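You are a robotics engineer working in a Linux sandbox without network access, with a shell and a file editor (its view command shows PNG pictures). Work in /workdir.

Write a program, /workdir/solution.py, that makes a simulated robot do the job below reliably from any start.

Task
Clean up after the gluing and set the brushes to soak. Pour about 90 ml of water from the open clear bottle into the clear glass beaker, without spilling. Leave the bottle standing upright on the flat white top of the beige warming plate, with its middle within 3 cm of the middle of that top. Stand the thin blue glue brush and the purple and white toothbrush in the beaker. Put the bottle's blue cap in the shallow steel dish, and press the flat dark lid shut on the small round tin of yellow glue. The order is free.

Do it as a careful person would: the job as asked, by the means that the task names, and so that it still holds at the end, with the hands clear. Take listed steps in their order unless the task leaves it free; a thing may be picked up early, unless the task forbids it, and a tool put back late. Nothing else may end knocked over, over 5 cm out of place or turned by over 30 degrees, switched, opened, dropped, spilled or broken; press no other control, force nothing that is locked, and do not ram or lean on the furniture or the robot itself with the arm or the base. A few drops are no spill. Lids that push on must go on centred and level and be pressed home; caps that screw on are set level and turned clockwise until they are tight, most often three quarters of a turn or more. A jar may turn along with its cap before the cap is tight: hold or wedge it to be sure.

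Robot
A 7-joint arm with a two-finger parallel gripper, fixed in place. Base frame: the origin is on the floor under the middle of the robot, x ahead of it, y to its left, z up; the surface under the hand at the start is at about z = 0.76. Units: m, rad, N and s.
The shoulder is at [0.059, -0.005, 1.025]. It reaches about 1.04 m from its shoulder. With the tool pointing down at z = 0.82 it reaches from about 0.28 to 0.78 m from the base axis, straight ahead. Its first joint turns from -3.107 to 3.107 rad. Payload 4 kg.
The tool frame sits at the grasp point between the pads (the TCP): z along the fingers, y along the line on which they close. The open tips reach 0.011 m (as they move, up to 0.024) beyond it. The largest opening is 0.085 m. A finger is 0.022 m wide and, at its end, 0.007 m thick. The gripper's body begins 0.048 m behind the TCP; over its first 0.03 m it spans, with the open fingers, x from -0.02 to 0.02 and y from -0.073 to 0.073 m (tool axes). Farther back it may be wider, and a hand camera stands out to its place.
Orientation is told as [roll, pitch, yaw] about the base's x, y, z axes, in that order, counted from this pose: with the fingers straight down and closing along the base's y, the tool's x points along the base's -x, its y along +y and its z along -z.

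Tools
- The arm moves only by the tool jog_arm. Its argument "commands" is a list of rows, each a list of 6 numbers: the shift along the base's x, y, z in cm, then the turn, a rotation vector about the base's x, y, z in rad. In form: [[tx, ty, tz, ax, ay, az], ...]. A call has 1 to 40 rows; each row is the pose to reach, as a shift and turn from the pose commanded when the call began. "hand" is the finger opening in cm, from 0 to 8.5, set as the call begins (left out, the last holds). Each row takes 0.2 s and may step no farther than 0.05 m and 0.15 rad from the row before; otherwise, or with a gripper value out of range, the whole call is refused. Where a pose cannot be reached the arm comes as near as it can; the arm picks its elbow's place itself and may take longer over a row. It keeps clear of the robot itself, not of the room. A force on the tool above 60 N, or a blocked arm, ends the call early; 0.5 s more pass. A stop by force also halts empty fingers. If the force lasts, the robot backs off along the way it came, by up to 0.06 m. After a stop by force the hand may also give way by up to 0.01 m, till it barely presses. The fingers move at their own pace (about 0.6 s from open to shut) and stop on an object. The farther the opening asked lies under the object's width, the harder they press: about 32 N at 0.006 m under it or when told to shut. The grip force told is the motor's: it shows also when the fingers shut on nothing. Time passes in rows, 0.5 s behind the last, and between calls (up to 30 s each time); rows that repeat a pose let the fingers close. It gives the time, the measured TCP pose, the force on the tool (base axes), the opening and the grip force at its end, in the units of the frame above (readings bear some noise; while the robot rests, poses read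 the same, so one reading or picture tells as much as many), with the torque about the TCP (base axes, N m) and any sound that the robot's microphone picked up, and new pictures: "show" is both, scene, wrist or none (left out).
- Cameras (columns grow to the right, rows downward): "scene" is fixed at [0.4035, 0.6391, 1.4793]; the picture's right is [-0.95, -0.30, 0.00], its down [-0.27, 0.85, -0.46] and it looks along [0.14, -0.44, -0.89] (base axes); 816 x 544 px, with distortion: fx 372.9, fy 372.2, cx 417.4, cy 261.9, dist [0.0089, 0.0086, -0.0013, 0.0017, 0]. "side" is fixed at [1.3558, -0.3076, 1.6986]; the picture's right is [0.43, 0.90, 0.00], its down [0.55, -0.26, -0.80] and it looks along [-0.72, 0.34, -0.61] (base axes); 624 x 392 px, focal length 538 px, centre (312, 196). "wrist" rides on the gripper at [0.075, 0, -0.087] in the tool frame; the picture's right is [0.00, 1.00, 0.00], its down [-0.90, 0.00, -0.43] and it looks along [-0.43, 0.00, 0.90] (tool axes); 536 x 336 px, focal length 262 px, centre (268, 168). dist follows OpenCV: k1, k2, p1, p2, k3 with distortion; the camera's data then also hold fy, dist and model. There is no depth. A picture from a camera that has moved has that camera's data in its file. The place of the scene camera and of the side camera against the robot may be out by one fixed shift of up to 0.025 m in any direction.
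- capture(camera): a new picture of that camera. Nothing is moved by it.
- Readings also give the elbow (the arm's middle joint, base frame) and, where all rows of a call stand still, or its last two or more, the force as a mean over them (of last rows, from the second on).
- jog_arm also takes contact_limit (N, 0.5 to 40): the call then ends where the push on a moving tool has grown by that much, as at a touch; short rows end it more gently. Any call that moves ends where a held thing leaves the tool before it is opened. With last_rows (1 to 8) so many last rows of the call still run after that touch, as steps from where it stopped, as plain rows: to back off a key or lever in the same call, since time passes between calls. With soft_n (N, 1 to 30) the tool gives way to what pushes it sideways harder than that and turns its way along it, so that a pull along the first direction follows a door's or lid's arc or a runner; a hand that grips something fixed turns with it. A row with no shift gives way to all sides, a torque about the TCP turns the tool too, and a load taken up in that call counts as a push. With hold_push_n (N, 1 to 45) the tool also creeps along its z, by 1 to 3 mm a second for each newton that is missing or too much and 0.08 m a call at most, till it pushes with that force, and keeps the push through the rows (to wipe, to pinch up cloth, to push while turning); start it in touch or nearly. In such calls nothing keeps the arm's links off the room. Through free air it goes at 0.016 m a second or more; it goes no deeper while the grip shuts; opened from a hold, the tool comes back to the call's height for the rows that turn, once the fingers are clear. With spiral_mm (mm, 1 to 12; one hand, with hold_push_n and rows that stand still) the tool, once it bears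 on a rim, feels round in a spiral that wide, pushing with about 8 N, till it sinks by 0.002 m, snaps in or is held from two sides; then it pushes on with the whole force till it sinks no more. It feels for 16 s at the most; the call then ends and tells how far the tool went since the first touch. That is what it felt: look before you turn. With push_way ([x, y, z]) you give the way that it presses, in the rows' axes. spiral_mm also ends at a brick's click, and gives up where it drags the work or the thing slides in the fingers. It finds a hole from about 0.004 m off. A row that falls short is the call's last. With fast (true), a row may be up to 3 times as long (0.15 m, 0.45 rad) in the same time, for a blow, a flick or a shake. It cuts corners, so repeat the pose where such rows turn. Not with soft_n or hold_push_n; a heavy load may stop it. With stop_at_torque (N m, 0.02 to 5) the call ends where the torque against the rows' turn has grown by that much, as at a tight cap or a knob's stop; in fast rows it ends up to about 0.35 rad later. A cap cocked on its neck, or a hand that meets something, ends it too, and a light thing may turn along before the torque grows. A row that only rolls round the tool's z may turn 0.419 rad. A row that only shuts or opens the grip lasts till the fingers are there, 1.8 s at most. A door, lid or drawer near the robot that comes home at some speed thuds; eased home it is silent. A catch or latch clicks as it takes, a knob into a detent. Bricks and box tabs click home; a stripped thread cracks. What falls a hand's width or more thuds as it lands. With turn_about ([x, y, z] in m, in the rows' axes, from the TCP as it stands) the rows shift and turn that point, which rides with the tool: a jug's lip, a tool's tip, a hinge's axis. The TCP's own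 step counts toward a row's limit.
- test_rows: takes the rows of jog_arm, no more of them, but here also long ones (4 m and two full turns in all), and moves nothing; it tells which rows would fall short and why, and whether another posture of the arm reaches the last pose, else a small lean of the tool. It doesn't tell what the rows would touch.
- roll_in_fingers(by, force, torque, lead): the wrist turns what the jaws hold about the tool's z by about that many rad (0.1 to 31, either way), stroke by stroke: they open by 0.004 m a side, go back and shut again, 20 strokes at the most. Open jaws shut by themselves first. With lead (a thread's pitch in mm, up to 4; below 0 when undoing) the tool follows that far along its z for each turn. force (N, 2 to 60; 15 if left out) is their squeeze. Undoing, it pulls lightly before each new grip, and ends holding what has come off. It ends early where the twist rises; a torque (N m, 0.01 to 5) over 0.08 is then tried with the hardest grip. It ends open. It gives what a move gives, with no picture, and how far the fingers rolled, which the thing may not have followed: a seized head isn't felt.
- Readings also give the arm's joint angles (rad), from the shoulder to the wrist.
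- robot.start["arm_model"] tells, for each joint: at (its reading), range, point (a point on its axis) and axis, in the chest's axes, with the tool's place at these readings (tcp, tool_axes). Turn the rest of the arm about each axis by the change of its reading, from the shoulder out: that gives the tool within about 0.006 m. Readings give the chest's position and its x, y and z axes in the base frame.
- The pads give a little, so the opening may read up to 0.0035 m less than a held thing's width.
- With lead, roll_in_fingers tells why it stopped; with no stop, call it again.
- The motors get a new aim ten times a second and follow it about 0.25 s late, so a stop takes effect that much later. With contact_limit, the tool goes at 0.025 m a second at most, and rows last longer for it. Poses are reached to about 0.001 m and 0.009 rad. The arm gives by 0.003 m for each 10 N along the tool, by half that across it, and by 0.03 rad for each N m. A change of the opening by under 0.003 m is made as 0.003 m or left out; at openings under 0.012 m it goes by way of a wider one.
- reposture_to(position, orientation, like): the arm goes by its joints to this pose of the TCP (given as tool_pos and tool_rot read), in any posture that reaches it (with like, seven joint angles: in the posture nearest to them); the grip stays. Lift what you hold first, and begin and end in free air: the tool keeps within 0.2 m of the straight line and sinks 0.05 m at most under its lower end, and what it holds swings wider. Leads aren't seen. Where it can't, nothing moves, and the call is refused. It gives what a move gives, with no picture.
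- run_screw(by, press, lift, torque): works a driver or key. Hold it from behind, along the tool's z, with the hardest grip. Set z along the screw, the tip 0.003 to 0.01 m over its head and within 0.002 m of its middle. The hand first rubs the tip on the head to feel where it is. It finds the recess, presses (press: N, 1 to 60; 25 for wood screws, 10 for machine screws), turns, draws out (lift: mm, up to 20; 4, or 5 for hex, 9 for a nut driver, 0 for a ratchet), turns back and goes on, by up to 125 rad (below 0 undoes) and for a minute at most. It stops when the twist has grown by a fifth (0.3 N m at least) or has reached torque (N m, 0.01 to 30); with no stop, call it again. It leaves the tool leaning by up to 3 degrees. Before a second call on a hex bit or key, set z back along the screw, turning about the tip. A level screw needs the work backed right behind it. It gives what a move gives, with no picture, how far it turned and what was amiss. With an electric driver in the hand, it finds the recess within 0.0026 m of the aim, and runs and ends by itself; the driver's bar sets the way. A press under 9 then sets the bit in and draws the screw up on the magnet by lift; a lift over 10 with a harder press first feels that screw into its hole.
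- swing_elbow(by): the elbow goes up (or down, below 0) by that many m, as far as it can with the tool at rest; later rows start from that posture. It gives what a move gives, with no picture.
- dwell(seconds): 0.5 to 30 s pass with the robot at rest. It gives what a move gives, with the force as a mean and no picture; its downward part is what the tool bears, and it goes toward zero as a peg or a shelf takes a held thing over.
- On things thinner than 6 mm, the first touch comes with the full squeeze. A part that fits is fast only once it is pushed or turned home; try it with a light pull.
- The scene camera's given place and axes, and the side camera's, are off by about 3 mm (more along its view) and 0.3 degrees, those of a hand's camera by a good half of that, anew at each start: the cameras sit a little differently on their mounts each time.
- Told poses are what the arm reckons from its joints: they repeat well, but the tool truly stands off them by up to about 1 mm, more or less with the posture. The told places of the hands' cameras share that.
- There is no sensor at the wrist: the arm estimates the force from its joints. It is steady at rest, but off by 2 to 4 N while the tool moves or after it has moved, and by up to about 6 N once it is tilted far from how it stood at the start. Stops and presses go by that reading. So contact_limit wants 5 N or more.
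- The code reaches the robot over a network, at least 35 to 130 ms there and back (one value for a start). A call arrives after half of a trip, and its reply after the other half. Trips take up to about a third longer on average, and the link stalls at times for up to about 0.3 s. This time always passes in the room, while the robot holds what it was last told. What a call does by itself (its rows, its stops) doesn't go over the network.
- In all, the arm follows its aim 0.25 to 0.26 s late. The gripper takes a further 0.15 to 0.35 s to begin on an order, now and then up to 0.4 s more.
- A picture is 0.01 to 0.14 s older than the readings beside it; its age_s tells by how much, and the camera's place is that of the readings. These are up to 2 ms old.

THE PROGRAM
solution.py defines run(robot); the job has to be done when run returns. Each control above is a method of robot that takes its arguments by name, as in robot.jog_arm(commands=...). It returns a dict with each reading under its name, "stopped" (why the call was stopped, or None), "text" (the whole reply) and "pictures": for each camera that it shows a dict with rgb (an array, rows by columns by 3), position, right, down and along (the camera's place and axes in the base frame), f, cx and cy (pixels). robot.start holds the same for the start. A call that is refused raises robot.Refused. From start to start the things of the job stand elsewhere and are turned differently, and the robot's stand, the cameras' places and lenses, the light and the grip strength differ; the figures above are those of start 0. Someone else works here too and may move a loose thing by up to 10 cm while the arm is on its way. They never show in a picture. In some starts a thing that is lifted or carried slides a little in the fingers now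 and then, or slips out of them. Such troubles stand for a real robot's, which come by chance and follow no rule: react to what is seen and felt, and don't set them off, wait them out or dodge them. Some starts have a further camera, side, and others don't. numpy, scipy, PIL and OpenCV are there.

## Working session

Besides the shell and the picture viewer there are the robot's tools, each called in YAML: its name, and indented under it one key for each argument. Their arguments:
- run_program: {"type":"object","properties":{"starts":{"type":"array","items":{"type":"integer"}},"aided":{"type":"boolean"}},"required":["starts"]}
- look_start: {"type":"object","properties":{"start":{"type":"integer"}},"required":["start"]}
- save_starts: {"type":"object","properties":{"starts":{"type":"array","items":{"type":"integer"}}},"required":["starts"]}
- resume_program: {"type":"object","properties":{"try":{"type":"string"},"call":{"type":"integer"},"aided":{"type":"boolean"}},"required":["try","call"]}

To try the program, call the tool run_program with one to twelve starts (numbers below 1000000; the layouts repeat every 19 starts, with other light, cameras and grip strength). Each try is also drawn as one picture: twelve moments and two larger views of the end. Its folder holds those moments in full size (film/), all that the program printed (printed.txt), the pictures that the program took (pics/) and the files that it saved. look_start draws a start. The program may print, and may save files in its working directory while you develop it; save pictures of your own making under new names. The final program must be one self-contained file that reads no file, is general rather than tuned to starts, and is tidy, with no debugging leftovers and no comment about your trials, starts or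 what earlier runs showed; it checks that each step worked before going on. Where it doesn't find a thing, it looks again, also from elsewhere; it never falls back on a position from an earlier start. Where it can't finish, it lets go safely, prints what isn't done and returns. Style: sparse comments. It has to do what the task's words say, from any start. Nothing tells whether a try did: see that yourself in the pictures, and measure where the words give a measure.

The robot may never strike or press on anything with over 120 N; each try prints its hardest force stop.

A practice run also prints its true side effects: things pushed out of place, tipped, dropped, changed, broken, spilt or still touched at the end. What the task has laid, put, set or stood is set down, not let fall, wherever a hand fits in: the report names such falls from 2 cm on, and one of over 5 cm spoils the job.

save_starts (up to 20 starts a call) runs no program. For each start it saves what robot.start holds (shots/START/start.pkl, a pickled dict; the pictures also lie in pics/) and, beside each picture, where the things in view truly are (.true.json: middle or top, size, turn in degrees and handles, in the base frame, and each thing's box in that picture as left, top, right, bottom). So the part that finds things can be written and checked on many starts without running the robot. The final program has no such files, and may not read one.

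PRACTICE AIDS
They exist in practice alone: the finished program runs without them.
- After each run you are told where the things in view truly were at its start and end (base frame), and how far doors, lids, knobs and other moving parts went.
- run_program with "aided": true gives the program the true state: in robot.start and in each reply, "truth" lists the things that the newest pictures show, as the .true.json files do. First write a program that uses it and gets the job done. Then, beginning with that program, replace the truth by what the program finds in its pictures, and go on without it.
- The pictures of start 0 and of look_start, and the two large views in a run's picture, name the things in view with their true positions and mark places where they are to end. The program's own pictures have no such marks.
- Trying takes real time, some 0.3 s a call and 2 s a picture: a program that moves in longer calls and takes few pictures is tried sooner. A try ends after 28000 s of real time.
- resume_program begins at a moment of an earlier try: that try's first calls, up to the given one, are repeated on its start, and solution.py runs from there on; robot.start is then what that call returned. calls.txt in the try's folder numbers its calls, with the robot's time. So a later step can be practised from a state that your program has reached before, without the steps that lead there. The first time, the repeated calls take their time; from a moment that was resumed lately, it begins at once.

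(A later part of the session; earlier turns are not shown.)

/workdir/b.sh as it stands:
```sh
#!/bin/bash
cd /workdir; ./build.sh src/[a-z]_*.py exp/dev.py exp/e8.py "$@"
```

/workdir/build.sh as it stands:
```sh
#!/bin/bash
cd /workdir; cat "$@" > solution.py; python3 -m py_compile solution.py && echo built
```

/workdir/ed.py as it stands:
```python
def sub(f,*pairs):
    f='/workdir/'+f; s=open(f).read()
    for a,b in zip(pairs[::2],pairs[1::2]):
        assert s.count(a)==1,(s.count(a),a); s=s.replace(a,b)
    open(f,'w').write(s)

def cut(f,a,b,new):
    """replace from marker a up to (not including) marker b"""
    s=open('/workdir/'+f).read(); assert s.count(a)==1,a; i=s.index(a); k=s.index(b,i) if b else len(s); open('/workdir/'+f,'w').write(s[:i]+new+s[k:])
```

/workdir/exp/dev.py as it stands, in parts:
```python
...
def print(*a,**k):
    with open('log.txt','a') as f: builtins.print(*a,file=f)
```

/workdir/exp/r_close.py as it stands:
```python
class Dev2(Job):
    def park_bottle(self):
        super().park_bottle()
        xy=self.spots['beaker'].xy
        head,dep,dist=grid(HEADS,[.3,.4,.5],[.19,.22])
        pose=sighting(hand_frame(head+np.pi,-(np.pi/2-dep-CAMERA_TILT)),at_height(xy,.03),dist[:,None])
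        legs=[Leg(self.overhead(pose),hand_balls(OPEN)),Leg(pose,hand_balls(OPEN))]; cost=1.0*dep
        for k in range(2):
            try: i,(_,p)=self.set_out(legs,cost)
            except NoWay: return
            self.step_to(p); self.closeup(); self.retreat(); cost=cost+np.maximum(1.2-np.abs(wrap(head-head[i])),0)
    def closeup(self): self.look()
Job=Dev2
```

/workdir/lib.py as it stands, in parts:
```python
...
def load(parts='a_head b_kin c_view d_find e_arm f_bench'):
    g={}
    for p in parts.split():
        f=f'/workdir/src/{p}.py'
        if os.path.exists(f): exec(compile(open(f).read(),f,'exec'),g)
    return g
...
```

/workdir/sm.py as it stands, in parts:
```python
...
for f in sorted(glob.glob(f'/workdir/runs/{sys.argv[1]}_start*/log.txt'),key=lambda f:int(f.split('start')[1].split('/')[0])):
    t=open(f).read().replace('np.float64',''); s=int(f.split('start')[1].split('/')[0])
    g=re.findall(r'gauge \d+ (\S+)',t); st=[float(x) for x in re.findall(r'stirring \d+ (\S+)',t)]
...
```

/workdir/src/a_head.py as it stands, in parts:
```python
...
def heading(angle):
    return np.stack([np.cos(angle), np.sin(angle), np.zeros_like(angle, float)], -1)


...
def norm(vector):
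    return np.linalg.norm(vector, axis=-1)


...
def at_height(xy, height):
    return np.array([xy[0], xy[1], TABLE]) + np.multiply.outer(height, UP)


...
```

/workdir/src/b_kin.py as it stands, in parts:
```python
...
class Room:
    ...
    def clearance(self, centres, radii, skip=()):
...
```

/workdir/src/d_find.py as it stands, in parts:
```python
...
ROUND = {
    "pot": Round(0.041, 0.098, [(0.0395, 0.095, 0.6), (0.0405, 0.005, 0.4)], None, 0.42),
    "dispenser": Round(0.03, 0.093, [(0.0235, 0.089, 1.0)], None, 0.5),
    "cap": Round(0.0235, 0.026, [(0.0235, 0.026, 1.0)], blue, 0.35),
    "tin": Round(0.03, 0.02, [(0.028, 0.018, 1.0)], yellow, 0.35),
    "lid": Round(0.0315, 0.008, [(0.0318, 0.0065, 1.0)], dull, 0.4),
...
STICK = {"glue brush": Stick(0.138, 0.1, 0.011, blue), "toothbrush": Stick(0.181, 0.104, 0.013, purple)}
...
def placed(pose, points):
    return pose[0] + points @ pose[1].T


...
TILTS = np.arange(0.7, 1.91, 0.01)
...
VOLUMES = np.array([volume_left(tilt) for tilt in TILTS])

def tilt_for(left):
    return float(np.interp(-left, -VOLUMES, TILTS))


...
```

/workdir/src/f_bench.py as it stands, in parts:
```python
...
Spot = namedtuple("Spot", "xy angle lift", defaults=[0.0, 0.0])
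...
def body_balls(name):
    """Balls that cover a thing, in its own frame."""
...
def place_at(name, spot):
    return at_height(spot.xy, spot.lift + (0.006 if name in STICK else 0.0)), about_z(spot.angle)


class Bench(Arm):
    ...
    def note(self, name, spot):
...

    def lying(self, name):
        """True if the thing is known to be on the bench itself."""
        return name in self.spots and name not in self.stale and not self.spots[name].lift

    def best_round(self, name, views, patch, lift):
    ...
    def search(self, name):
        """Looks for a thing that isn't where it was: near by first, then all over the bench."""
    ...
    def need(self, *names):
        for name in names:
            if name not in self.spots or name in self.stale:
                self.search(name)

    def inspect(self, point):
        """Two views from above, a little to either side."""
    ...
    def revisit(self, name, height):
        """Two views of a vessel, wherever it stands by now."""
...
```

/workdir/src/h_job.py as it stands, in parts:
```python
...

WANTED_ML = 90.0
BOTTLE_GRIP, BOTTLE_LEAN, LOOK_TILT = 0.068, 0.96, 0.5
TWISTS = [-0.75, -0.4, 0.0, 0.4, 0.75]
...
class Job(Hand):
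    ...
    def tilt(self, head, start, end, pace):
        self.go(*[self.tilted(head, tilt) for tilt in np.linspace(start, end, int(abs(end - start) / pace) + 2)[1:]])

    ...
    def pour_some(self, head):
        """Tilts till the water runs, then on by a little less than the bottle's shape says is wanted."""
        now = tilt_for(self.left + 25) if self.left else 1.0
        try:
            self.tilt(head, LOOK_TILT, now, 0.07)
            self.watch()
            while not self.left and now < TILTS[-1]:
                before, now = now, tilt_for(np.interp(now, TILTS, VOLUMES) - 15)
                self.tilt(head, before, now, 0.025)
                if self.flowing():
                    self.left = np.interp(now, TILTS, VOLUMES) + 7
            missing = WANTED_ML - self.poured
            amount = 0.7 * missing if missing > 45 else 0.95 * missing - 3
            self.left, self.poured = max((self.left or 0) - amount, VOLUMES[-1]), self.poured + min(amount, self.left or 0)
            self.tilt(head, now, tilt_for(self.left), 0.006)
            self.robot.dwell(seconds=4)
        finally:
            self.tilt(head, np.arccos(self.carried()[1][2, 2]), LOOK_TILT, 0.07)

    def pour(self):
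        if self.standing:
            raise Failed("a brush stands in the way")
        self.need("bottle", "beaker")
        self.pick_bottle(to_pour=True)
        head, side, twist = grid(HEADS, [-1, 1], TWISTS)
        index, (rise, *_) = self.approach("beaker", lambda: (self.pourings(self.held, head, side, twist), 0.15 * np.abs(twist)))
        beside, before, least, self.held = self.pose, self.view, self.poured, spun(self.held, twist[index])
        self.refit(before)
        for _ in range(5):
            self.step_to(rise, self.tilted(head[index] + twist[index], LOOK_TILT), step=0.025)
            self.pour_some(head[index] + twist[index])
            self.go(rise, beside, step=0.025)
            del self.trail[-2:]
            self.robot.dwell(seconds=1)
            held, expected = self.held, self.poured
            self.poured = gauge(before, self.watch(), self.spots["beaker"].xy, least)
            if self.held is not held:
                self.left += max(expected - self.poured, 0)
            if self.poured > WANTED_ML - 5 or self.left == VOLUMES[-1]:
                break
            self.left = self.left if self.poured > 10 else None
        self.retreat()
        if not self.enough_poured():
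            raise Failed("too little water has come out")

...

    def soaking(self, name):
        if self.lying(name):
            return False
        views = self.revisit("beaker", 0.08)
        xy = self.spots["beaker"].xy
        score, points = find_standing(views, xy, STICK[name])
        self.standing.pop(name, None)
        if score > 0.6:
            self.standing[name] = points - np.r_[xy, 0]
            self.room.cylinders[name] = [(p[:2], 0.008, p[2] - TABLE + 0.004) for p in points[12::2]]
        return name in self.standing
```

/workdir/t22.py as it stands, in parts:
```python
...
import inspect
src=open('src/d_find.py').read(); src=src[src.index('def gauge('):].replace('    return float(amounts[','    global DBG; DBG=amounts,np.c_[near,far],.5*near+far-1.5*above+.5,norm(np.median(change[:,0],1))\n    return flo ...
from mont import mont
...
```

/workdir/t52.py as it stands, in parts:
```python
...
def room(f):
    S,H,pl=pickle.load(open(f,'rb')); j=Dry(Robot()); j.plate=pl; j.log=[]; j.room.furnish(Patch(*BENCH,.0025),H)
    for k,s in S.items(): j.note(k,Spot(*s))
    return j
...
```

```bash
cd /workdir && for r in runs/021_*; do echo $r; grep -E "^  tilt|gauge|stirring|refit" $r/log.txt | awk '{printf "%s | ", $0}' | sed 's/np.float64//g; s/  */ /g; s/\([0-9]\.[0-9]\)[0-9]*/\1/g' | cut -c1-900; echo; done; python3 -c "
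from lib import *
for d in range(80,110,2): print(d, round(np.interp(np.radians(d),TILTS,VOLUMES),1),end='; ')"
```

```text
runs/021_start61002
 refit 22 True [-18.2 1. 12.1] [ 0. 0.0 -0. ] | refit 23 True [-3.7 0.4 -1.9] [0. 0.0 0. ] | tilt 119.4 57.3 left None poured 0.0 | tilt 121.5 61.9 left None poured 0.0 | refit 26 True [-14.6 0.1 -10.1] [0. 0.3 0. ] | stirring 26 2.4 | tilt 125.8 65.3 left None poured 0.0 | stirring 28 4.8 | tilt 129.4 67.9 left None poured 0.0 | stirring 30 5.9 | tilt 132.9 70.1 left None poured 0.0 | stirring 32 3.5 | tilt 136.4 71.8 left None poured 0.0 | stirring 34 4.1 | tilt 139.9 73.5 left None poured 0.0 | stirring 36 2.5 | tilt 143.5 75.1 left None poured 0.0 | stirring 38 3.5 | tilt 146.9 76.6 left None poured 0.0 | stirring 40 2.9 | tilt 150.4 78.1 left None poured 0.0 | stirring 42 4.0 | tilt 154.0 79.6 left None poured 0.0 | stirring 44 3.5 | tilt 157.7 81.1 left None poured 0.0 | stirring 46 2.5 | tilt 161.1 82.7 left None poured 0.0 | stirring 48 1.8 | tilt 164.5 84.2 left None poured 0.0 

runs/021_start61006
 tilt 114.3 57.3 left None poured 0.0 | tilt 116.3 61.9 left None poured 0.0 | stirring 26 2.9 | tilt 119.7 65.3 left None poured 0.0 | stirring 28 4.3 | tilt 122.9 67.9 left None poured 0.0 | stirring 30 2.0 | tilt 126.0 70.1 left None poured 0.0 | stirring 32 5.1 | tilt 129.2 71.8 left None poured 0.0 | stirring 34 2.8 | tilt 132.4 73.5 left None poured 0.0 | stirring 36 2.9 | tilt 135.7 75.1 left None poured 0.0 | stirring 38 2.6 | tilt 138.8 76.6 left None poured 0.0 | stirring 40 2.5 | tilt 142.2 78.1 left None poured 0.0 | stirring 42 4.1 | tilt 145.3 79.6 left None poured 0.0 | stirring 44 2.4 | tilt 148.5 81.1 left None poured 0.0 | stirring 46 2.5 | tilt 151.9 82.7 left None poured 0.0 | stirring 48 1.9 | tilt 155.0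 84.2 left None poured 0.0 | stirring 50 7.2 | tilt 158.4 85.8 left None poured 0.0 | stirring 52 45.9 | tilt 165.8 93.1 left 56.4 poured 62.9 | tilt 174.5 28.6 left 

runs/021_start62000
 tilt 117.5 57.3 left None poured 0.0 | tilt 119.5 61.9 left None poured 0.0 | stirring 26 1.7 | tilt 123.0 65.3 left None poured 0.0 | stirring 28 2.5 | tilt 126.4 67.9 left None poured 0.0 | stirring 30 2.0 | tilt 129.9 70.1 left None poured 0.0 | stirring 32 2.0 | tilt 133.3 71.8 left None poured 0.0 | stirring 34 1.9 | tilt 136.7 73.5 left None poured 0.0 | stirring 36 2.4 | tilt 140.0 75.1 left None poured 0.0 | stirring 38 1.9 | tilt 143.3 76.6 left None poured 0.0 | stirring 40 1.8 | tilt 146.7 78.1 left None poured 0.0 | stirring 42 2.1 | tilt 149.9 79.6 left None poured 0.0 | stirring 44 2.1 | tilt 153.4 81.1 left None poured 0.0 | stirring 46 1.9 | tilt 156.8 82.7 left None poured 0.0 | stirring 48 33.7 | tilt 163.6 88.6 left 86.4 poured 62.9 | tilt 171.9 28.6 left 86.4 poured 62.9 | gauge 49 57.5 | tilt 183.5 85.9 left 86.4 poured 57.5 | tilt 188.9 92.7 left 58.5 poured 85.3 |

runs/021_start62001
 tilt 115.2 57.3 left None poured 0.0 | tilt 117.2 61.9 left None poured 0.0 | stirring 26 1.7 | tilt 120.6 65.3 left None poured 0.0 | stirring 28 2.1 | tilt 123.7 67.9 left None poured 0.0 | stirring 30 1.8 | tilt 126.9 70.1 left None poured 0.0 | stirring 32 2.6 | tilt 130.0 71.8 left None poured 0.0 | stirring 34 2.2 | tilt 133.4 73.5 left None poured 0.0 | stirring 36 1.7 | tilt 136.5 75.1 left None poured 0.0 | stirring 38 1.6 | tilt 139.9 76.6 left None poured 0.0 | stirring 40 1.9 | tilt 143.1 78.1 left None poured 0.0 | stirring 42 1.6 | tilt 146.5 79.6 left None poured 0.0 | stirring 44 1.6 | tilt 149.8 81.1 left None poured 0.0 | stirring 46 1.7 | tilt 153.1 82.7 left None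 poured 0.0 | stirring 48 1.7 | tilt 156.2 84.2 left None poured 0.0 | stirring 50 1.9 | tilt 159.6 85.8 left None poured 0.0 | stirring 52 1.5 | tilt 163.0 87.4 left None poured 0.0 | stirring 54 12.9 | tilt

runs/021_start62002
 tilt 109.0 57.3 left None poured 0.0 | tilt 111.2 61.9 left None poured 0.0 | stirring 26 1.7 | tilt 115.2 65.3 left None poured 0.0 | stirring 28 1.6 | tilt 118.7 67.9 left None poured 0.0 | stirring 30 1.8 | tilt 122.5 70.1 left None poured 0.0 | stirring 32 1.7 | tilt 126.1 71.8 left None poured 0.0 | stirring 34 1.5 | tilt 129.7 73.5 left None poured 0.0 | stirring 36 1.6 | tilt 133.4 75.1 left None poured 0.0 | stirring 38 1.4 | tilt 137.0 76.6 left None poured 0.0 | stirring 40 1.7 | tilt 140.7 78.1 left None poured 0.0 | stirring 42 1.5 | tilt 144.4 79.6 left None poured 0.0 | stirring 44 6.1 | tilt 148.1 81.1 left None poured 0.0 | stirring 46 2.0 | tilt 151.7 82.7 left None poured 0.0 | stirring 48 1.8 | tilt 155.3 84.2 left None poured 0.0 | stirring 50 1.4 | tilt 159.0 85.8 left None poured 0.0 | stirring 52 38.2 | tilt 166.6 93.1 left 56.4 poured 62.9 | tilt 175.5 28.6 left 

runs/021_start62003
 refit 23 True [-2.5 0.4 -0.9] [ 0. 0.0 -0. ] | tilt 119.5 57.3 left None poured 0.0 | tilt 121.6 61.9 left None poured 0.0 | stirring 26 1.7 | tilt 125.3 65.3 left None poured 0.0 | stirring 28 6.6 | tilt 128.7 67.9 left None poured 0.0 | stirring 30 3.6 | tilt 132.2 70.1 left None poured 0.0 | stirring 32 2.7 | tilt 135.6 71.8 left None poured 0.0 | stirring 34 5.2 | tilt 139.1 73.5 left None poured 0.0 | stirring 36 3.9 | tilt 142.5 75.1 left None poured 0.0 | stirring 38 3.2 | tilt 146.1 76.6 left None poured 0.0 | stirring 40 2.9 | tilt 149.6 78.1 left None poured 0.0 | stirring 42 2.7 | tilt 153.2 79.6 left None poured 0.0 | stirring 44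 3.3 | tilt 156.8 81.1 left None poured 0.0 | stirring 46 4.4 | tilt 160.5 82.7 left None poured 0.0 | stirring 48 2.7 | tilt 164.1 84.2 left None poured 0.0 | stirring 50 4.8 | tilt 167.5 85.8 left None poured 0.0 | stirring 52 62.0 | tilt 175.0 93.

runs/021_start62004
 tilt 107.0 57.3 left None poured 0.0 | tilt 109.2 61.9 left None poured 0.0 | stirring 26 6.1 | tilt 112.9 65.3 left None poured 0.0 | stirring 28 3.3 | tilt 116.4 67.9 left None poured 0.0 | stirring 30 3.2 | tilt 120.0 70.1 left None poured 0.0 | stirring 32 7.0 | tilt 123.6 71.8 left None poured 0.0 | stirring 34 2.8 | tilt 127.2 73.5 left None poured 0.0 | stirring 36 3.1 | tilt 130.6 75.1 left None poured 0.0 | stirring 38 4.3 | tilt 134.0 76.6 left None poured 0.0 | stirring 40 2.0 | tilt 137.4 78.1 left None poured 0.0 | stirring 42 3.6 | tilt 140.8 79.6 left None poured 0.0 | stirring 44 6.6 | tilt 144.2 81.1 left None poured 0.0 | stirring 46 3.6 | tilt 147.7 82.7 left None poured 0.0 | stirring 48 7.3 | tilt 151.1 84.2 left None poured 0.0 | stirring 50 2.1 | tilt 154.5 85.8 left None poured 0.0 | stirring 52 72.4 | tilt 162.0 93.1 left 56.4 poured 62.9 | tilt 170.8 28.6 left 

runs/021_start62005
 tilt 117.5 57.3 left None poured 0.0 | tilt 119.8 61.9 left None poured 0.0 | stirring 26 2.1 | tilt 123.7 65.3 left None poured 0.0 | stirring 28 1.6 | tilt 127.2 67.9 left None poured 0.0 | stirring 30 1.3 | tilt 130.7 70.1 left None poured 0.0 | stirring 32 2.3 | tilt 134.4 71.8 left None poured 0.0 | stirring 34 1.8 | tilt 137.9 73.5 left None poured 0.0 | stirring 36 1.6 | tilt 141.2 75.1 left None poured 0.0 | stirring 38 2.8 | tilt 144.6 76.6 left None poured 0.0 | stirring 40 2.0 | tilt 148.0 78.1 left None poured 0.0 | stirring 42 2.0 | tilt 151.2 79.6 left None poured 0.0 | stirring 44 1.8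 | tilt 154.7 81.1 left None poured 0.0 | stirring 46 1.5 | tilt 158.0 82.7 left None poured 0.0 | stirring 48 57.7 | tilt 164.5 88.6 left 86.4 poured 62.9 | tilt 172.9 28.6 left 86.4 poured 62.9 | gauge 49 48.0 | tilt 184.6 85.9 left 86.4 poured 48.0 | tilt 191.0 94.4 left 49.5 poured 84.9 |

runs/021_start62006
 tilt 119.5 57.3 left None poured 0.0 | tilt 121.7 61.9 left None poured 0.0 | stirring 26 1.7 | tilt 125.7 65.3 left None poured 0.0 | stirring 28 2.0 | tilt 129.3 67.9 left None poured 0.0 | stirring 30 1.6 | tilt 133.0 70.1 left None poured 0.0 | stirring 32 1.9 | tilt 136.6 71.8 left None poured 0.0 | stirring 34 2.2 | tilt 140.4 73.5 left None poured 0.0 | stirring 36 2.0 | tilt 144.1 75.1 left None poured 0.0 | stirring 38 3.4 | tilt 147.7 76.6 left None poured 0.0 | stirring 40 1.2 | tilt 151.3 78.1 left None poured 0.0 | stirring 42 1.8 | tilt 154.9 79.6 left None poured 0.0 | stirring 44 1.8 | tilt 158.5 81.1 left None poured 0.0 | stirring 46 1.2 | tilt 162.0 82.7 left None poured 0.0 | stirring 48 2.4 | tilt 165.7 84.2 left None poured 0.0 | stirring 50 33.1 | tilt 172.7 90.5 left 71.4 poured 62.9 | tilt 181.4 28.6 left 71.4 poured 62.9 | gauge 51 54.0 | tilt 193.4 87.5 left 7

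runs/021_start62007
 tilt 115.5 57.3 left None poured 0.0 | tilt 117.7 61.9 left None poured 0.0 | stirring 26 1.9 | tilt 121.4 65.3 left None poured 0.0 | stirring 28 2.6 | tilt 124.9 67.9 left None poured 0.0 | stirring 30 2.7 | tilt 128.5 70.1 left None poured 0.0 | stirring 32 1.6 | tilt 132.2 71.8 left None poured 0.0 | stirring 34 1.6 | tilt 135.7 73.5 left None poured 0.0 | stirring 36 1.8 | tilt 139.6 75.1 left None poured 0.0 | stirring 38 2.3 | tilt 143.1 76.6 left None poured 0.0 | stirring 40 2.0 | tilt 146.6 78.1 left None poured 0.0 | stirring 42 1.7 | tilt 150.2 79.6 left None poured 0.0 | stirring 44 2.2 | tilt 153.8 81.1 left None poured 0.0 | stirring 46 2.0 | tilt 157.5 82.7 left None poured 0.0 | stirring 48 1.5 | tilt 161.2 84.2 left None poured 0.0 | stirring 50 82.4 | tilt 168.3 90.5 left 71.4 poured 62.9 | tilt 177.0 28.6 left 71.4 poured 62.9 | gauge 51 64.0 | tilt 189.5 87.5 left 7

runs/021_start62008
 tilt 115.8 57.3 left None poured 0.0 | tilt 117.9 61.9 left None poured 0.0 | stirring 26 2.2 | tilt 121.7 65.3 left None poured 0.0 | stirring 28 1.8 | tilt 125.4 67.9 left None poured 0.0 | stirring 30 1.7 | tilt 129.1 70.1 left None poured 0.0 | stirring 32 1.9 | tilt 132.7 71.8 left None poured 0.0 | stirring 34 1.9 | tilt 136.2 73.5 left None poured 0.0 | stirring 36 2.0 | tilt 139.8 75.1 left None poured 0.0 | stirring 38 1.8 | tilt 143.5 76.6 left None poured 0.0 | stirring 40 1.9 | tilt 147.0 78.1 left None poured 0.0 | stirring 42 1.8 | tilt 150.4 79.6 left None poured 0.0 | stirring 44 1.8 | tilt 154.0 81.1 left None poured 0.0 | stirring 46 1.9 | tilt 157.7 82.7 left None poured 0.0 | stirring 48 51.6 | tilt 164.6 88.6 left 86.4 poured 62.9 | tilt 173.1 28.6 left 86.4 poured 62.9 | gauge 49 52.5 | tilt 184.6 85.9 left 86.4 poured 52.5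 | tilt 190.8 93.6 left 53.8 poured 85.1 |

runs/021_start62009
 tilt 110.0 57.3 left None poured 0.0 | tilt 112.2 61.9 left None poured 0.0 | stirring 26 1.6 | tilt 115.9 65.3 left None poured 0.0 | stirring 28 1.8 | tilt 119.2 67.9 left None poured 0.0 | stirring 30 1.5 | tilt 122.4 70.1 left None poured 0.0 | stirring 32 1.8 | tilt 125.9 71.8 left None poured 0.0 | stirring 34 1.4 | tilt 129.3 73.5 left None poured 0.0 | stirring 36 1.5 | tilt 132.7 75.1 left None poured 0.0 | stirring 38 1.5 | tilt 136.1 76.6 left None poured 0.0 | stirring 40 1.4 | tilt 139.6 78.1 left None poured 0.0 | stirring 42 1.4 | tilt 143.0 79.6 left None poured 0.0 | stirring 44 1.6 | tilt 146.2 81.1 left None poured 0.0 | stirring 46 1.5 | tilt 149.5 82.7 left None poured 0.0 | stirring 48 1.5 | tilt 152.9 84.2 left None poured 0.0 | refit 50 True [-2.4 -0. 0.4] [-0. 0.0 0. ] | stirring 50 1.5 | tilt 156.4 85.8 left None poured 0.0 | stirring 52 71.0 | tilt 163.9 93.1 

80 168.8; 82 149.1; 84 129.6; 86 110.6; 88 92.1; 90 74.5; 92 62.6; 94 51.5; 96 41.3; 98 32.0; 100 24.3; 102 18.9; 104 15.1; 106 12.4; 108 10.4; 
```

```bash
cd /workdir && cat > /tmp/e1.py <<'EOF'
from ed import *
sub('src/h_job.py',
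'''            missing = WANTED_ML - self.poured
            amount = 0.7 * missing if missing > 45 else 0.95 * missing - 3
            self.left, self.poured = max((self.left or 0) - amount, VOLUMES[-1]), self.poured + min(amount, self.left or 0)
            self.tilt(head, now, tilt_for(self.left), 0.006)
''',
'''            had, amount = self.left or VOLUMES[-1], np.interp(WANTED_ML - self.poured, [5, 30, 90], [2, 25, 63])
            end = min(tilt_for(had - amount), tilt_for(had) + amount / LEAST_ML_PER_RAD)
            self.left = volume_at(end)
            self.poured += had - self.left
            self.tilt(head, now, end, 0.006)
''',
'''tilt_for(np.interp(now, TILTS, VOLUMES) - 15)''','''tilt_for(volume_at(now) - 15)''',
'''self.left = np.interp(now, TILTS, VOLUMES) + 7''','''self.left = volume_at(now) + 7''',
'''WANTED_ML = 90.0
''','''WANTED_ML, LEAST_ML_PER_RAD = 90.0, 260.0
''',
'''self.left == VOLUMES[-1]:''','''self.left < VOLUMES[-1] + 0.1:''',
'''    def soaking(self, name):
        if self.lying(name):
            return False
        views = self.revisit("beaker", 0.08)
        xy = self.spots["beaker"].xy
''','''    def stands(self, name, views):
        xy = self.spots["beaker"].xy
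''',
'''        return name in self.standing

''','''        return name in self.standing

    def soaking(self, name):
        if self.lying(name):
            return False
        self.need("beaker")
        views = self.inspect(at_height(self.spots["beaker"].xy, 0.08))
        return self.stands(name, views) or self.stands(name, self.revisit("beaker", 0.08))

''')
sub('src/d_find.py','''def tilt_for(left):''','''def volume_at(tilt):
    return float(np.interp(tilt, TILTS, VOLUMES))


def tilt_for(left):''')
sub('src/f_bench.py',
'''    def lying(self, name):
        """True if the thing is known to be on the bench itself."""
        return name in self.spots and name not in self.stale and not self.spots[name].lift
''','''    def known(self, name):
        return name in self.spots and name not in self.stale and name != self.load

    def lying(self, name):
        """True if the thing is known to be on the bench itself."""
        return self.known(name) and not self.spots[name].lift
''')
EOF
PYTHONPATH=. python3 /tmp/e1.py; grep -n "lying(\|self.need(\|not in self.stale\|in self.stale" src/*.py
```

```text
src/f_bench.py:76:    def lying(self, name):
src/f_bench.py:78:        return name in self.spots and name not in self.stale and not self.spots[name].lift
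src/f_bench.py:83:        others = [other for other in ROUND if other not in (name, self.load) and self.lying(other) and not lift]
src/f_bench.py:175:            if name not in self.spots or name in self.stale:
src/f_bench.py:192:            self.need(name)
src/f_bench.py:233:            self.need(name)
src/h_job.py:97:        self.need("bottle", "beaker")
src/h_job.py:131:        if self.load or self.plate is None or self.lying("bottle"):
src/h_job.py:142:        self.need("cap", "dish")
src/h_job.py:150:        if self.lying("cap"):
src/h_job.py:205:        self.need("lid", "tin")
src/h_job.py:218:        if self.lying("lid") or "tin" not in self.spots:
src/h_job.py:297:        self.need(name, "beaker")
src/h_job.py:317:        if self.lying(name):Traceback (most recent call last):
  File "/tmp/e1.py", line 2, in <module>
    sub('src/h_job.py',
    ~~~^^^^^^^^^^^^^^^^
    '''            missing = WANTED_ML - self.poured
    ^^^^^^^^^^^^^^^^^^^^^^^^^^^^^^^^^^^^^^^^^^^^^^^^
    ...<34 lines>...
    
    
    ''')
    ^^^^
  File "/workdir/ed.py", line 4, in sub
    assert s.count(a)==1,(s.count(a),a); s=s.replace(a,b)
           ^^^^^^^^^^^^^
AssertionError: (0, '        return name in self.standing\n\n')
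```

```bash
cd /workdir && grep -n "self.standing" src/h_job.py | cat -A | cut -c1-150; sed -n 314,332p src/h_job.py; head -5 src/i_run.py
```

```text
14:        self.poured, self.left, self.shut, self.standing = 0.0, None, False, {}$
95:        if self.standing:$
281:        head, slant, aside = grid(HEADS, [0.05, 0.2, 0.35], [-0.015, 0.015] if self.standing else [0.0])$
287:        for other in self.standing.values():$
292:        hover, away = raised(down, 0.115 + 0.035 * len(self.standing)), backed(down, 0.04)$
322:        self.standing.pop(name, None)$
324:            self.standing[name] = points - np.r_[xy, 0]$
326:        return name in self.standing$
        self.retreat()

    def soaking(self, name):
        if self.lying(name):
            return False
        views = self.revisit("beaker", 0.08)
        xy = self.spots["beaker"].xy
        score, points = find_standing(views, xy, STICK[name])
        self.standing.pop(name, None)
        if score > 0.6:
            self.standing[name] = points - np.r_[xy, 0]
            self.room.cylinders[name] = [(p[:2], 0.008, p[2] - TABLE + 0.004) for p in points[12::2]]
        return name in self.standing

    # ---- the whole

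    def steps(self):
        """Each step with its check."""
```

```bash
cd /workdir && python3 - <<'EOF'
s=open('/tmp/e1.py').read()
s=s.replace("""'''        return name in self.standing

''','''        return name in self.standing
""","""'''        return name in self.standing
''','''        return name in self.standing
""").replace('''self.revisit("beaker", 0.08))

\'\'\')''','''self.revisit("beaker", 0.08))
\'\'\')''').replace(" and name != self.load\n","\n")
s+='''
sub('src/f_bench.py',
"            if name not in self.spots or name in self.stale:","            if not self.known(name):",
"        others = [other for other in ROUND if other not in (name, self.load) and self.lying(other) and not lift]",
"""        others = [other for other in ROUND if other not in (name, self.load) and not lift
                  and (self.lying(other) or other == "bottle" and self.known(other))]""")
'''
open('/tmp/e1.py','w').write(s)
EOF
PYTHONPATH=. python3 /tmp/e1.py; diff -r bak/src_021 src | grep -v pycache
```

```text
diff -r bak/src_021/d_find.py src/d_find.py
368a369,372
> def volume_at(tilt):
>     return float(np.interp(tilt, TILTS, VOLUMES))
> 
> 
diff -r bak/src_021/f_bench.py src/f_bench.py
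75a76,78
>     def known(self, name):
>         return name in self.spots and name not in self.stale
> 
78c81
<         return name in self.spots and name not in self.stale and not self.spots[name].lift
---
>         return self.known(name) and not self.spots[name].lift
83c86,87
<         others = [other for other in ROUND if other not in (name, self.load) and self.lying(other) and not lift]
---
>         others = [other for other in ROUND if other not in (name, self.load) and not lift
>                   and (self.lying(other) or other == "bottle" and self.known(other))]
175c179
<             if name not in self.spots or name in self.stale:
---
>             if not self.known(name):
diff -r bak/src_021/h_job.py src/h_job.py
5c5
< WANTED_ML = 90.0
---
> WANTED_ML, LEAST_ML_PER_RAD = 90.0, 260.0
82c82
<                 before, now = now, tilt_for(np.interp(now, TILTS, VOLUMES) - 15)
---
>                 before, now = now, tilt_for(volume_at(now) - 15)
85,89c85,90
<                     self.left = np.interp(now, TILTS, VOLUMES) + 7
<             missing = WANTED_ML - self.poured
<             amount = 0.7 * missing if missing > 45 else 0.95 * missing - 3
<             self.left, self.poured = max((self.left or 0) - amount, VOLUMES[-1]), self.poured + min(amount, self.left or 0)
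<             self.tilt(head, now, tilt_for(self.left), 0.006)
---
>                     self.left = volume_at(now) + 7
>             had, amount = self.left or VOLUMES[-1], np.interp(WANTED_ML - self.poured, [5, 30, 90], [2, 25, 63])
>             end = min(tilt_for(had - amount), tilt_for(had) + amount / LEAST_ML_PER_RAD)
>             self.left = volume_at(end)
>             self.poured += had - self.left
>             self.tilt(head, now, end, 0.006)
113c114
<             if self.poured > WANTED_ML - 5 or self.left == VOLUMES[-1]:
---
>             if self.poured > WANTED_ML - 5 or self.left < VOLUMES[-1] + 0.1:
316,319c317
<     def soaking(self, name):
<         if self.lying(name):
<             return False
<         views = self.revisit("beaker", 0.08)
---
>     def stands(self, name, views):
326a325,331
> 
>     def soaking(self, name):
>         if self.lying(name):
>             return False
>         self.need("beaker")
>         views = self.inspect(at_height(self.spots["beaker"].xy, 0.08))
>         return self.stands(name, views) or self.stands(name, self.revisit("beaker", 0.08))
```

```bash
cd /workdir && cat sm.py; ls runs | sed 's/_start.*//' | uniq -c | tr '\n' ' '; ls runs/021_start62004; du -sh runs; df -h . | tail -1
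```

```text
"""sm.py RUN: one short summary per start"""
import sys,re,glob
for f in sorted(glob.glob(f'/workdir/runs/{sys.argv[1]}_start*/log.txt'),key=lambda f:int(f.split('start')[1].split('/')[0])):
    t=open(f).read().replace('np.float64',''); s=int(f.split('start')[1].split('/')[0])
    g=re.findall(r'gauge \d+ (\S+)',t); st=[float(x) for x in re.findall(r'stirring \d+ (\S+)',t)]
    print(s,f'L{s%19}','G',' '.join(g),'| stir',max([x for x in st if x<=5.5] or [0]),[x for x in st if x>5.5],'| F',min(re.findall(r'find_standing \d+ (\S+)',t) or ['-']),'| lid',t.count('refit') and len(re.findall(r'detect \d+ tin 1 ',t)),'snap'*('snap' in t),'press'*bool(re.search(r'detect \d+ lid 1 True.*\n(?!  got)(?:  plan.*\n)?  jog.*None',t)),'| grip',(re.findall(r'got bottle \S+ \S+ (\S+)',t) or ['-'])[0],re.findall(r'mount_error \d+ (.*)',t)[-1:])
    for l in t.split('\n'):
        m=re.search(r'refit \d+ (True|False) \[(.*)\] \[(.*)\]',l); d=re.match(r'  detect .* moved (\d+) ',l)
        if re.match(r'[a-z ]+: |Not done|Traceback|\w+Error',l) or 'left the tool' in l or 'thud' in l or 'stopped' in l and 'force on the tool changed' not in l or 'refused' in l or re.match(r'  detect .*False False',l) or m and (m[1]=='False' or max(abs(float(x)) for x in m[2].split())>3) or d and int(d[1])>9:
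            print('    ',re.sub(r' to \[.*?\]| F \[.*?\]','',l)[:150])
      1 002       1 003       1 004       1 005       1 006       4 007      12 008       7 009       1 010       6 011       4 012       4 013       8 014       3 015      10 016      12 017      12 018       1 019      12 020      12 021 calls.txt
film
film.png
log.pkl
log.txt
pics
printed.txt
solution.py
6.0G	runs
/dev/vda        252G  9.2G   72G  12% /
```

```bash
cd /workdir && cat > t80.py <<'EOF'
"""any jumps of true positions that the robot didn't cause"""
import pickle,glob,numpy as np,sys
for f in sorted(glob.glob('runs/0[12]*/log.pkl')):
    try: L=pickle.load(open(f,'rb'))
    except Exception as e: print(f,'?',e); continue
    first={}; out=[]
    for i,p in enumerate(L):
        if not isinstance(p,dict): break
        for t in p.get('truth') or []:
            c=t.get('centre',t.get('top'))
            if c is None: continue
            n=t['name']; c=np.array(c)
            if n in first and np.linalg.norm(c[:2]-first[n][1][:2])>.012 and abs(c[2]-first[n][1][2])<.002 and not first[n][2] and p.get('load') is None: out.append((n,first[n][0],i,(c-first[n][1]).round(3).tolist(),p.get('tag','')[:30]))
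            first[n]=(i,c,0)
    if out: print(f[5:20],out)
EOF
python3 t80.py 2>&1 | cut -c1-330; cat runs/021_start62004/printed.txt | head -20
```

```text
010_start0/log. [('black housing screw', 1, 1, [0.011, 0.008, 0.0], 'low'), ('black housing screw', 1, 1, [-0.023, -0.013, 0.0], 'low'), ('black housing screw', 1, 1, [0.015, 0.026, 0.0], 'low'), ('black housing screw', 1, 2, [-0.003, -0.021, 0.0], 'grip'), ('black housing screw', 2, 2, [0.011, 0.008, 0.0], 'grip'), ('black hous
runs/011_start76/log.pkl ? Ran out of input
runs/011_start77/log.pkl ? Ran out of input
runs/011_start78/log.pkl ? Ran out of input
runs/011_start79/log.pkl ? Ran out of input
runs/011_start80/log.pkl ? Ran out of input
runs/011_start81/log.pkl ? Ran out of input
012_start102/lo [('toothbrush', 71, 72, [0.115, -0.018, 0.0], 'confirm/pick_stick/soak')]
013_start100/lo [('alcohol dish', 21, 22, [-0.012, -0.012, 0.0], 'confirm/press_lid/shut_tin'), ('alcohol dispenser', 21, 22, [-0.012, -0.012, 0.0], 'confirm/press_lid/shut_tin')]
014_start118/lo [('glue tin lid', 59, 60, [0.037, 0.039, 0.0], 'inspect/tin_shut'), ('glue brush', 72, 73, [-0.224, 0.191, 0.0], 'confirm/pick_stick/soak')]
014_start119/lo [('glue brush', 81, 82, [-0.037, -0.025, 0.0], 'confirm/pick_stick/soak')]
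014_start120/lo [('glue brush', 67, 68, [-0.209, -0.153, 0.0], 'confirm/pick_stick/soak')]
014_start121/lo [('toothbrush', 74, 75, [0.116, 0.007, 0.0], 'confirm/pick_stick/soak')]
016_start123/lo [('glue brush', 69, 70, [-0.248, -0.092, 0.0], 'confirm/pick_stick/soak'), ('toothbrush', 75, 76, [0.096, -0.082, 0.0], 'confirm/pick_stick/soak')]
016_start127/lo [('glue brush', 63, 64, [-0.348, 0.029, 0.0], 'confirm/pick_stick/soak')]
016_start128/lo [('toothbrush', 70, 71, [0.14, 0.007, 0.0], 'confirm/pick_stick/soak')]
016_start129/lo [('glue brush', 64, 65, [-0.023, -0.099, 0.0], 'confirm/pick_stick/soak')]
016_start130/lo [('glue brush', 65, 66, [-0.306, -0.054, 0.0], 'confirm/pick_stick/soak')]
016_start131/lo [('glue brush', 65, 66, [0.0, -0.072, 0.0], 'confirm/pick_stick/soak'), ('toothbrush', 71, 72, [0.035, -0.019, 0.0], 'confirm/pick_stick/soak')]
016_start132/lo [('glue brush', 65, 66, [-0.408, 0.168, 0.0], 'confirm/pick_stick/soak')]
016_start138/lo [('glue brush', 67, 68, [-0.037, -0.024, 0.0], 'confirm/pick_stick/soak')]
017_start50000/ [('black housing screw', 55, 55, [0.011, 0.007, 0.0], 'closeup/park_bottle'), ('black housing screw', 55, 55, [-0.007, 0.013, 0.0], 'closeup/park_bottle'), ('glue brush', 67, 68, [-0.165, -0.105, 0.0], 'confirm/pick_stick/soak')]
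017_start50001/ [('black housing screw', 55, 55, [-0.002, 0.017, 0.0], 'closeup/park_bottle'), ('black housing screw', 55, 55, [0.014, -0.012, 0.0], 'closeup/park_bottle'), ('black housing screw', 55, 55, [0.003, 0.021, 0.0], 'closeup/park_bottle'), ('black housing screw', 55, 55, [0.008, -0.013, 0.0], 'closeup/park_bottle')]
017_start50002/ [('black housing screw', 55, 55, [-0.004, 0.016, 0.0], 'closeup/park_bottle'), ('black housing screw', 55, 55, [0.015, -0.01, 0.0], 'closeup/park_bottle'), ('black housing screw', 55, 55, [0.0, 0.022, 0.0], 'closeup/park_bottle'), ('black housing screw', 55, 55, [0.01, -0.012, 0.0], 'closeup/park_bottle'), ('glue
017_start50003/ [('toothbrush', 74, 75, [0.117, -0.018, 0.0], 'confirm/pick_stick/soak')]
017_start50004/ [('glue brush', 67, 68, [-0.024, -0.097, 0.0], 'confirm/pick_stick/soak')]
017_start50005/ [('glue brush', 70, 71, [-0.354, -0.03, 0.0], 'confirm/pick_stick/soak')]
017_start50006/ [('glue brush', 67, 68, [-0.002, -0.073, 0.0], 'confirm/pick_stick/soak'), ('toothbrush', 73, 74, [0.035, -0.018, 0.0], 'confirm/pick_stick/soak')]
017_start50007/ [('glue brush', 29, 30, [-0.407, 0.167, 0.0], 'confirm/pick_stick/soak')]
017_start50010/ [('black housing screw', 55, 55, [-0.002, 0.017, 0.0], 'closeup/park_bottle'), ('black housing screw', 55, 55, [0.014, -0.012, 0.0], 'closeup/park_bottle'), ('black housing screw', 55, 55, [0.003, 0.021, 0.0], 'closeup/park_bottle')]
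020_start60001/ [('rinse bottle', 21, 22, [0.016, -0.001, 0.0], 'scan/search/need/pour'), ('cap', 69, 70, [-0.005, 0.053, 0.0], 'inspect/revisit/cap_stowed'), ('glue brush', 86, 87, [-0.384, 0.167, 0.0], 'confirm/pick_stick/soak')]
020_start60009/ [('toothbrush', 71, 72, [0.116, 0.008, 0.0], 'confirm/pick_stick/soak')]
020_start61000/ [('black housing screw', 53, 53, [0.002, 0.016, 0.0], 'closeup/park_bottle'), ('black housing screw', 53, 53, [0.011, -0.015, 0.0], 'closeup/park_bottle'), ('black housing screw', 53, 53, [0.012, 0.006, 0.0], 'closeup/park_bottle'), ('black housing screw', 53, 53, [-0.004, 0.014, 0.0], 'closeup/park_bottle')]
020_start61001/ [('black housing screw', 57, 57, [0.011, 0.007, 0.0], 'closeup/park_bottle'), ('black housing screw', 57, 57, [-0.007, 0.013, 0.0], 'closeup/park_bottle'), ('glue brush', 69, 70, [-0.214, -0.103, 0.0], 'confirm/pick_stick/soak')]
020_start61003/ [('glue brush', 67, 68, [-0.35, 0.03, 0.0], 'confirm/pick_stick/soak')]
020_start61004/ [('toothbrush', 73, 74, [0.118, -0.016, 0.0], 'confirm/pick_stick/soak')]
020_start61005/ [('glue brush', 67, 68, [-0.047, -0.1, 0.0], 'confirm/pick_stick/soak')]
020_start61006/ [('glue brush', 69, 70, [-0.305, -0.054, 0.0], 'confirm/pick_stick/soak')]
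020_start61007/ [('rinse bottle', 21, 22, [0.003, -0.013, 0.0], 'scan/search/need/pour'), ('black housing screw', 65, 65, [0.009, -0.012, 0.0], 'confirm/fetch/stow_cap'), ('glue brush', 73, 74, [-0.002, -0.073, 0.0], 'confirm/pick_stick/soak'), ('toothbrush', 78, 79, [0.035, -0.018, 0.0], 'confirm/pick_stick/soak')]
020_start61008/ [('glue brush', 69, 70, [-0.387, 0.169, 0.0], 'confirm/pick_stick/soak')]
021_start61006/ [('glue brush', 69, 70, [-0.305, -0.052, 0.0], 'confirm/pick_stick/soak')]
021_start62001/ [('glue brush', 71, 72, [-0.223, 0.192, 0.0], 'confirm/pick_stick/soak')]
021_start62002/ [('black housing screw', 57, 57, [0.012, 0.005, 0.0], 'closeup/park_bottle'), ('black housing screw', 57, 57, [-0.014, 0.012, 0.0], 'closeup/park_bottle'), ('black housing screw', 57, 57, [0.025, -0.004, 0.0], 'closeup/park_bottle'), ('black housing screw', 57, 57, [-0.008, 0.013, 0.0], 'closeup/park_bottle'), ('
021_start62003/ [('glue brush', 69, 70, [-0.207, -0.228, 0.0], 'confirm/pick_stick/soak')]
021_start62004/ [('cap', 61, 62, [-0.031, 0.102, 0.001], 'inspect/revisit/cap_stowed'), ('toothbrush', 82, 83, [0.091, -0.018, 0.0], 'confirm/pick_stick/soak')]
021_start62005/ [('black housing screw', 53, 53, [-0.002, 0.017, 0.0], 'closeup/park_bottle'), ('black housing screw', 53, 53, [0.014, -0.012, 0.0], 'closeup/park_bottle'), ('black housing screw', 53, 53, [0.003, 0.021, 0.0], 'closeup/park_bottle')]
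021_start62006/ [('glue brush', 67, 68, [-0.248, -0.092, 0.0], 'confirm/pick_stick/soak'), ('toothbrush', 72, 73, [0.097, -0.082, 0.0], 'confirm/pick_stick/soak')]
021_start62007/ [('black housing screw', 55, 55, [0.002, 0.016, 0.0], 'closeup/park_bottle'), ('black housing screw', 55, 55, [0.011, -0.015, 0.0], 'closeup/park_bottle'), ('black housing screw', 55, 55, [0.012, 0.006, 0.0], 'closeup/park_bottle'), ('black housing screw', 55, 55, [-0.004, 0.014, 0.0], 'closeup/park_bottle')]
021_start62008/ [('black housing screw', 53, 53, [0.013, 0.004, 0.0], 'closeup/park_bottle'), ('black housing screw', 53, 53, [-0.014, 0.013, 0.0], 'closeup/park_bottle'), ('black housing screw', 53, 53, [0.025, -0.006, 0.0], 'closeup/park_bottle'), ('black housing screw', 53, 53, [-0.007, 0.013, 0.0], 'closeup/park_bottle'), ('
021_start62009/ [('toothbrush', 174, 175, [0.01, 0.02, -0.001], 'confirm/pick_stick/soak')]
The job is done.
```

```bash
cd /workdir && ls shots/0 shots | head -40 | tr '\n' ' '; cat > t81.py <<'EOF'
"""first sighting against the layout's start truth"""
import pickle,glob,numpy as np,sys,json,re
def lay(n):
    T={}
    for f in glob.glob(f'shots/{n}/**/*.true.json',recursive=True):
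        d=json.load(open(f)); d=d if isinstance(d,list) else d.get('things',d)
        for t in d: T[t['name']]=np.array(t.get('centre',t.get('top',t.get('middle'))))
    return T
LAY={n:lay(n) for n in range(19)}
N=['rinse bottle','lab beaker','cap','screw dish','tin of ultraviolet glue','glue tin lid','glue brush','toothbrush','tool pot']
for f in sorted(glob.glob('runs/0[12][4-9]*/log.pkl')+glob.glob('runs/02[01]*/log.pkl')):
    try: L=pickle.load(open(f,'rb'))
    except Exception as e: continue
    s=int(re.search(r'start(\d+)',f)[1]); first={}
    for i,p in enumerate(L[:20]):
        for t in p.get('truth') or []:
            if t['name'] in N: first.setdefault(t['name'],(i,np.array(t['centre'])))
    out=[(n,i,(c-LAY[s%19][n]).round(3).tolist()) for n,(i,c) in first.items() if n in LAY[s%19] and np.linalg.norm(c-LAY[s%19][n])>.004]
    if out: print(f[5:20],out)
print('done',len(LAY[0]))
EOF
python3 t81.py 2>&1 | cut -c1-300
```

```text
shots: 0 1 10 11 12 13 14 15 16 17 18 2 3 4 5 6 7 8 9  shots/0: pics start.pkl 019_start60001/ [('rinse bottle', 0, [0.04, 0.232, 0.098])]
done 16
```

```bash
cd /workdir && cat > exp/r_move.py <<'EOF'
class Dev3(Job):
    def survey(self):
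        super().survey()
        rng=np.random.default_rng(int(1e6*abs(self.spots['cap'].xy[0])))
        for name in rng.choice(['bottle','beaker','cap','dish','tin','lid','glue brush','toothbrush'],3,replace=False):
            name=str(name); true=self.spots[name]; body=body_balls(name); del self.room.cylinders[name]; spot=true
            for _ in range(300):
                d=rng.uniform(.03,.1)*heading(np.array(rng.uniform(0,2*np.pi)))[:2]
                s=Spot(true.xy+d,true.angle+rng.uniform(-.6,.6)*(name in STICK))
                if self.room.clearance(placed(place_at(name,s),body[:,:3]),body[:,3])>.008 and norm(s.xy)<.86: spot=s; break
            g=list(self.ground); self.note(name,spot); self.ground=g
            print('FAKE: ',name,(spot.xy-true.xy).round(3),round(spot.angle-true.angle,2))
Job=Dev3
EOF
sed -i 's/x<=5.5/x<=10/; s/x>5.5/x>10/' sm.py; sed -i "s/r'\[a-z \]+: |Not done/r'[a-z ]+: |FAKE|Not done/" sm.py; ./b.sh exp/r_close.py exp/r_move.py
```

```text
built
```

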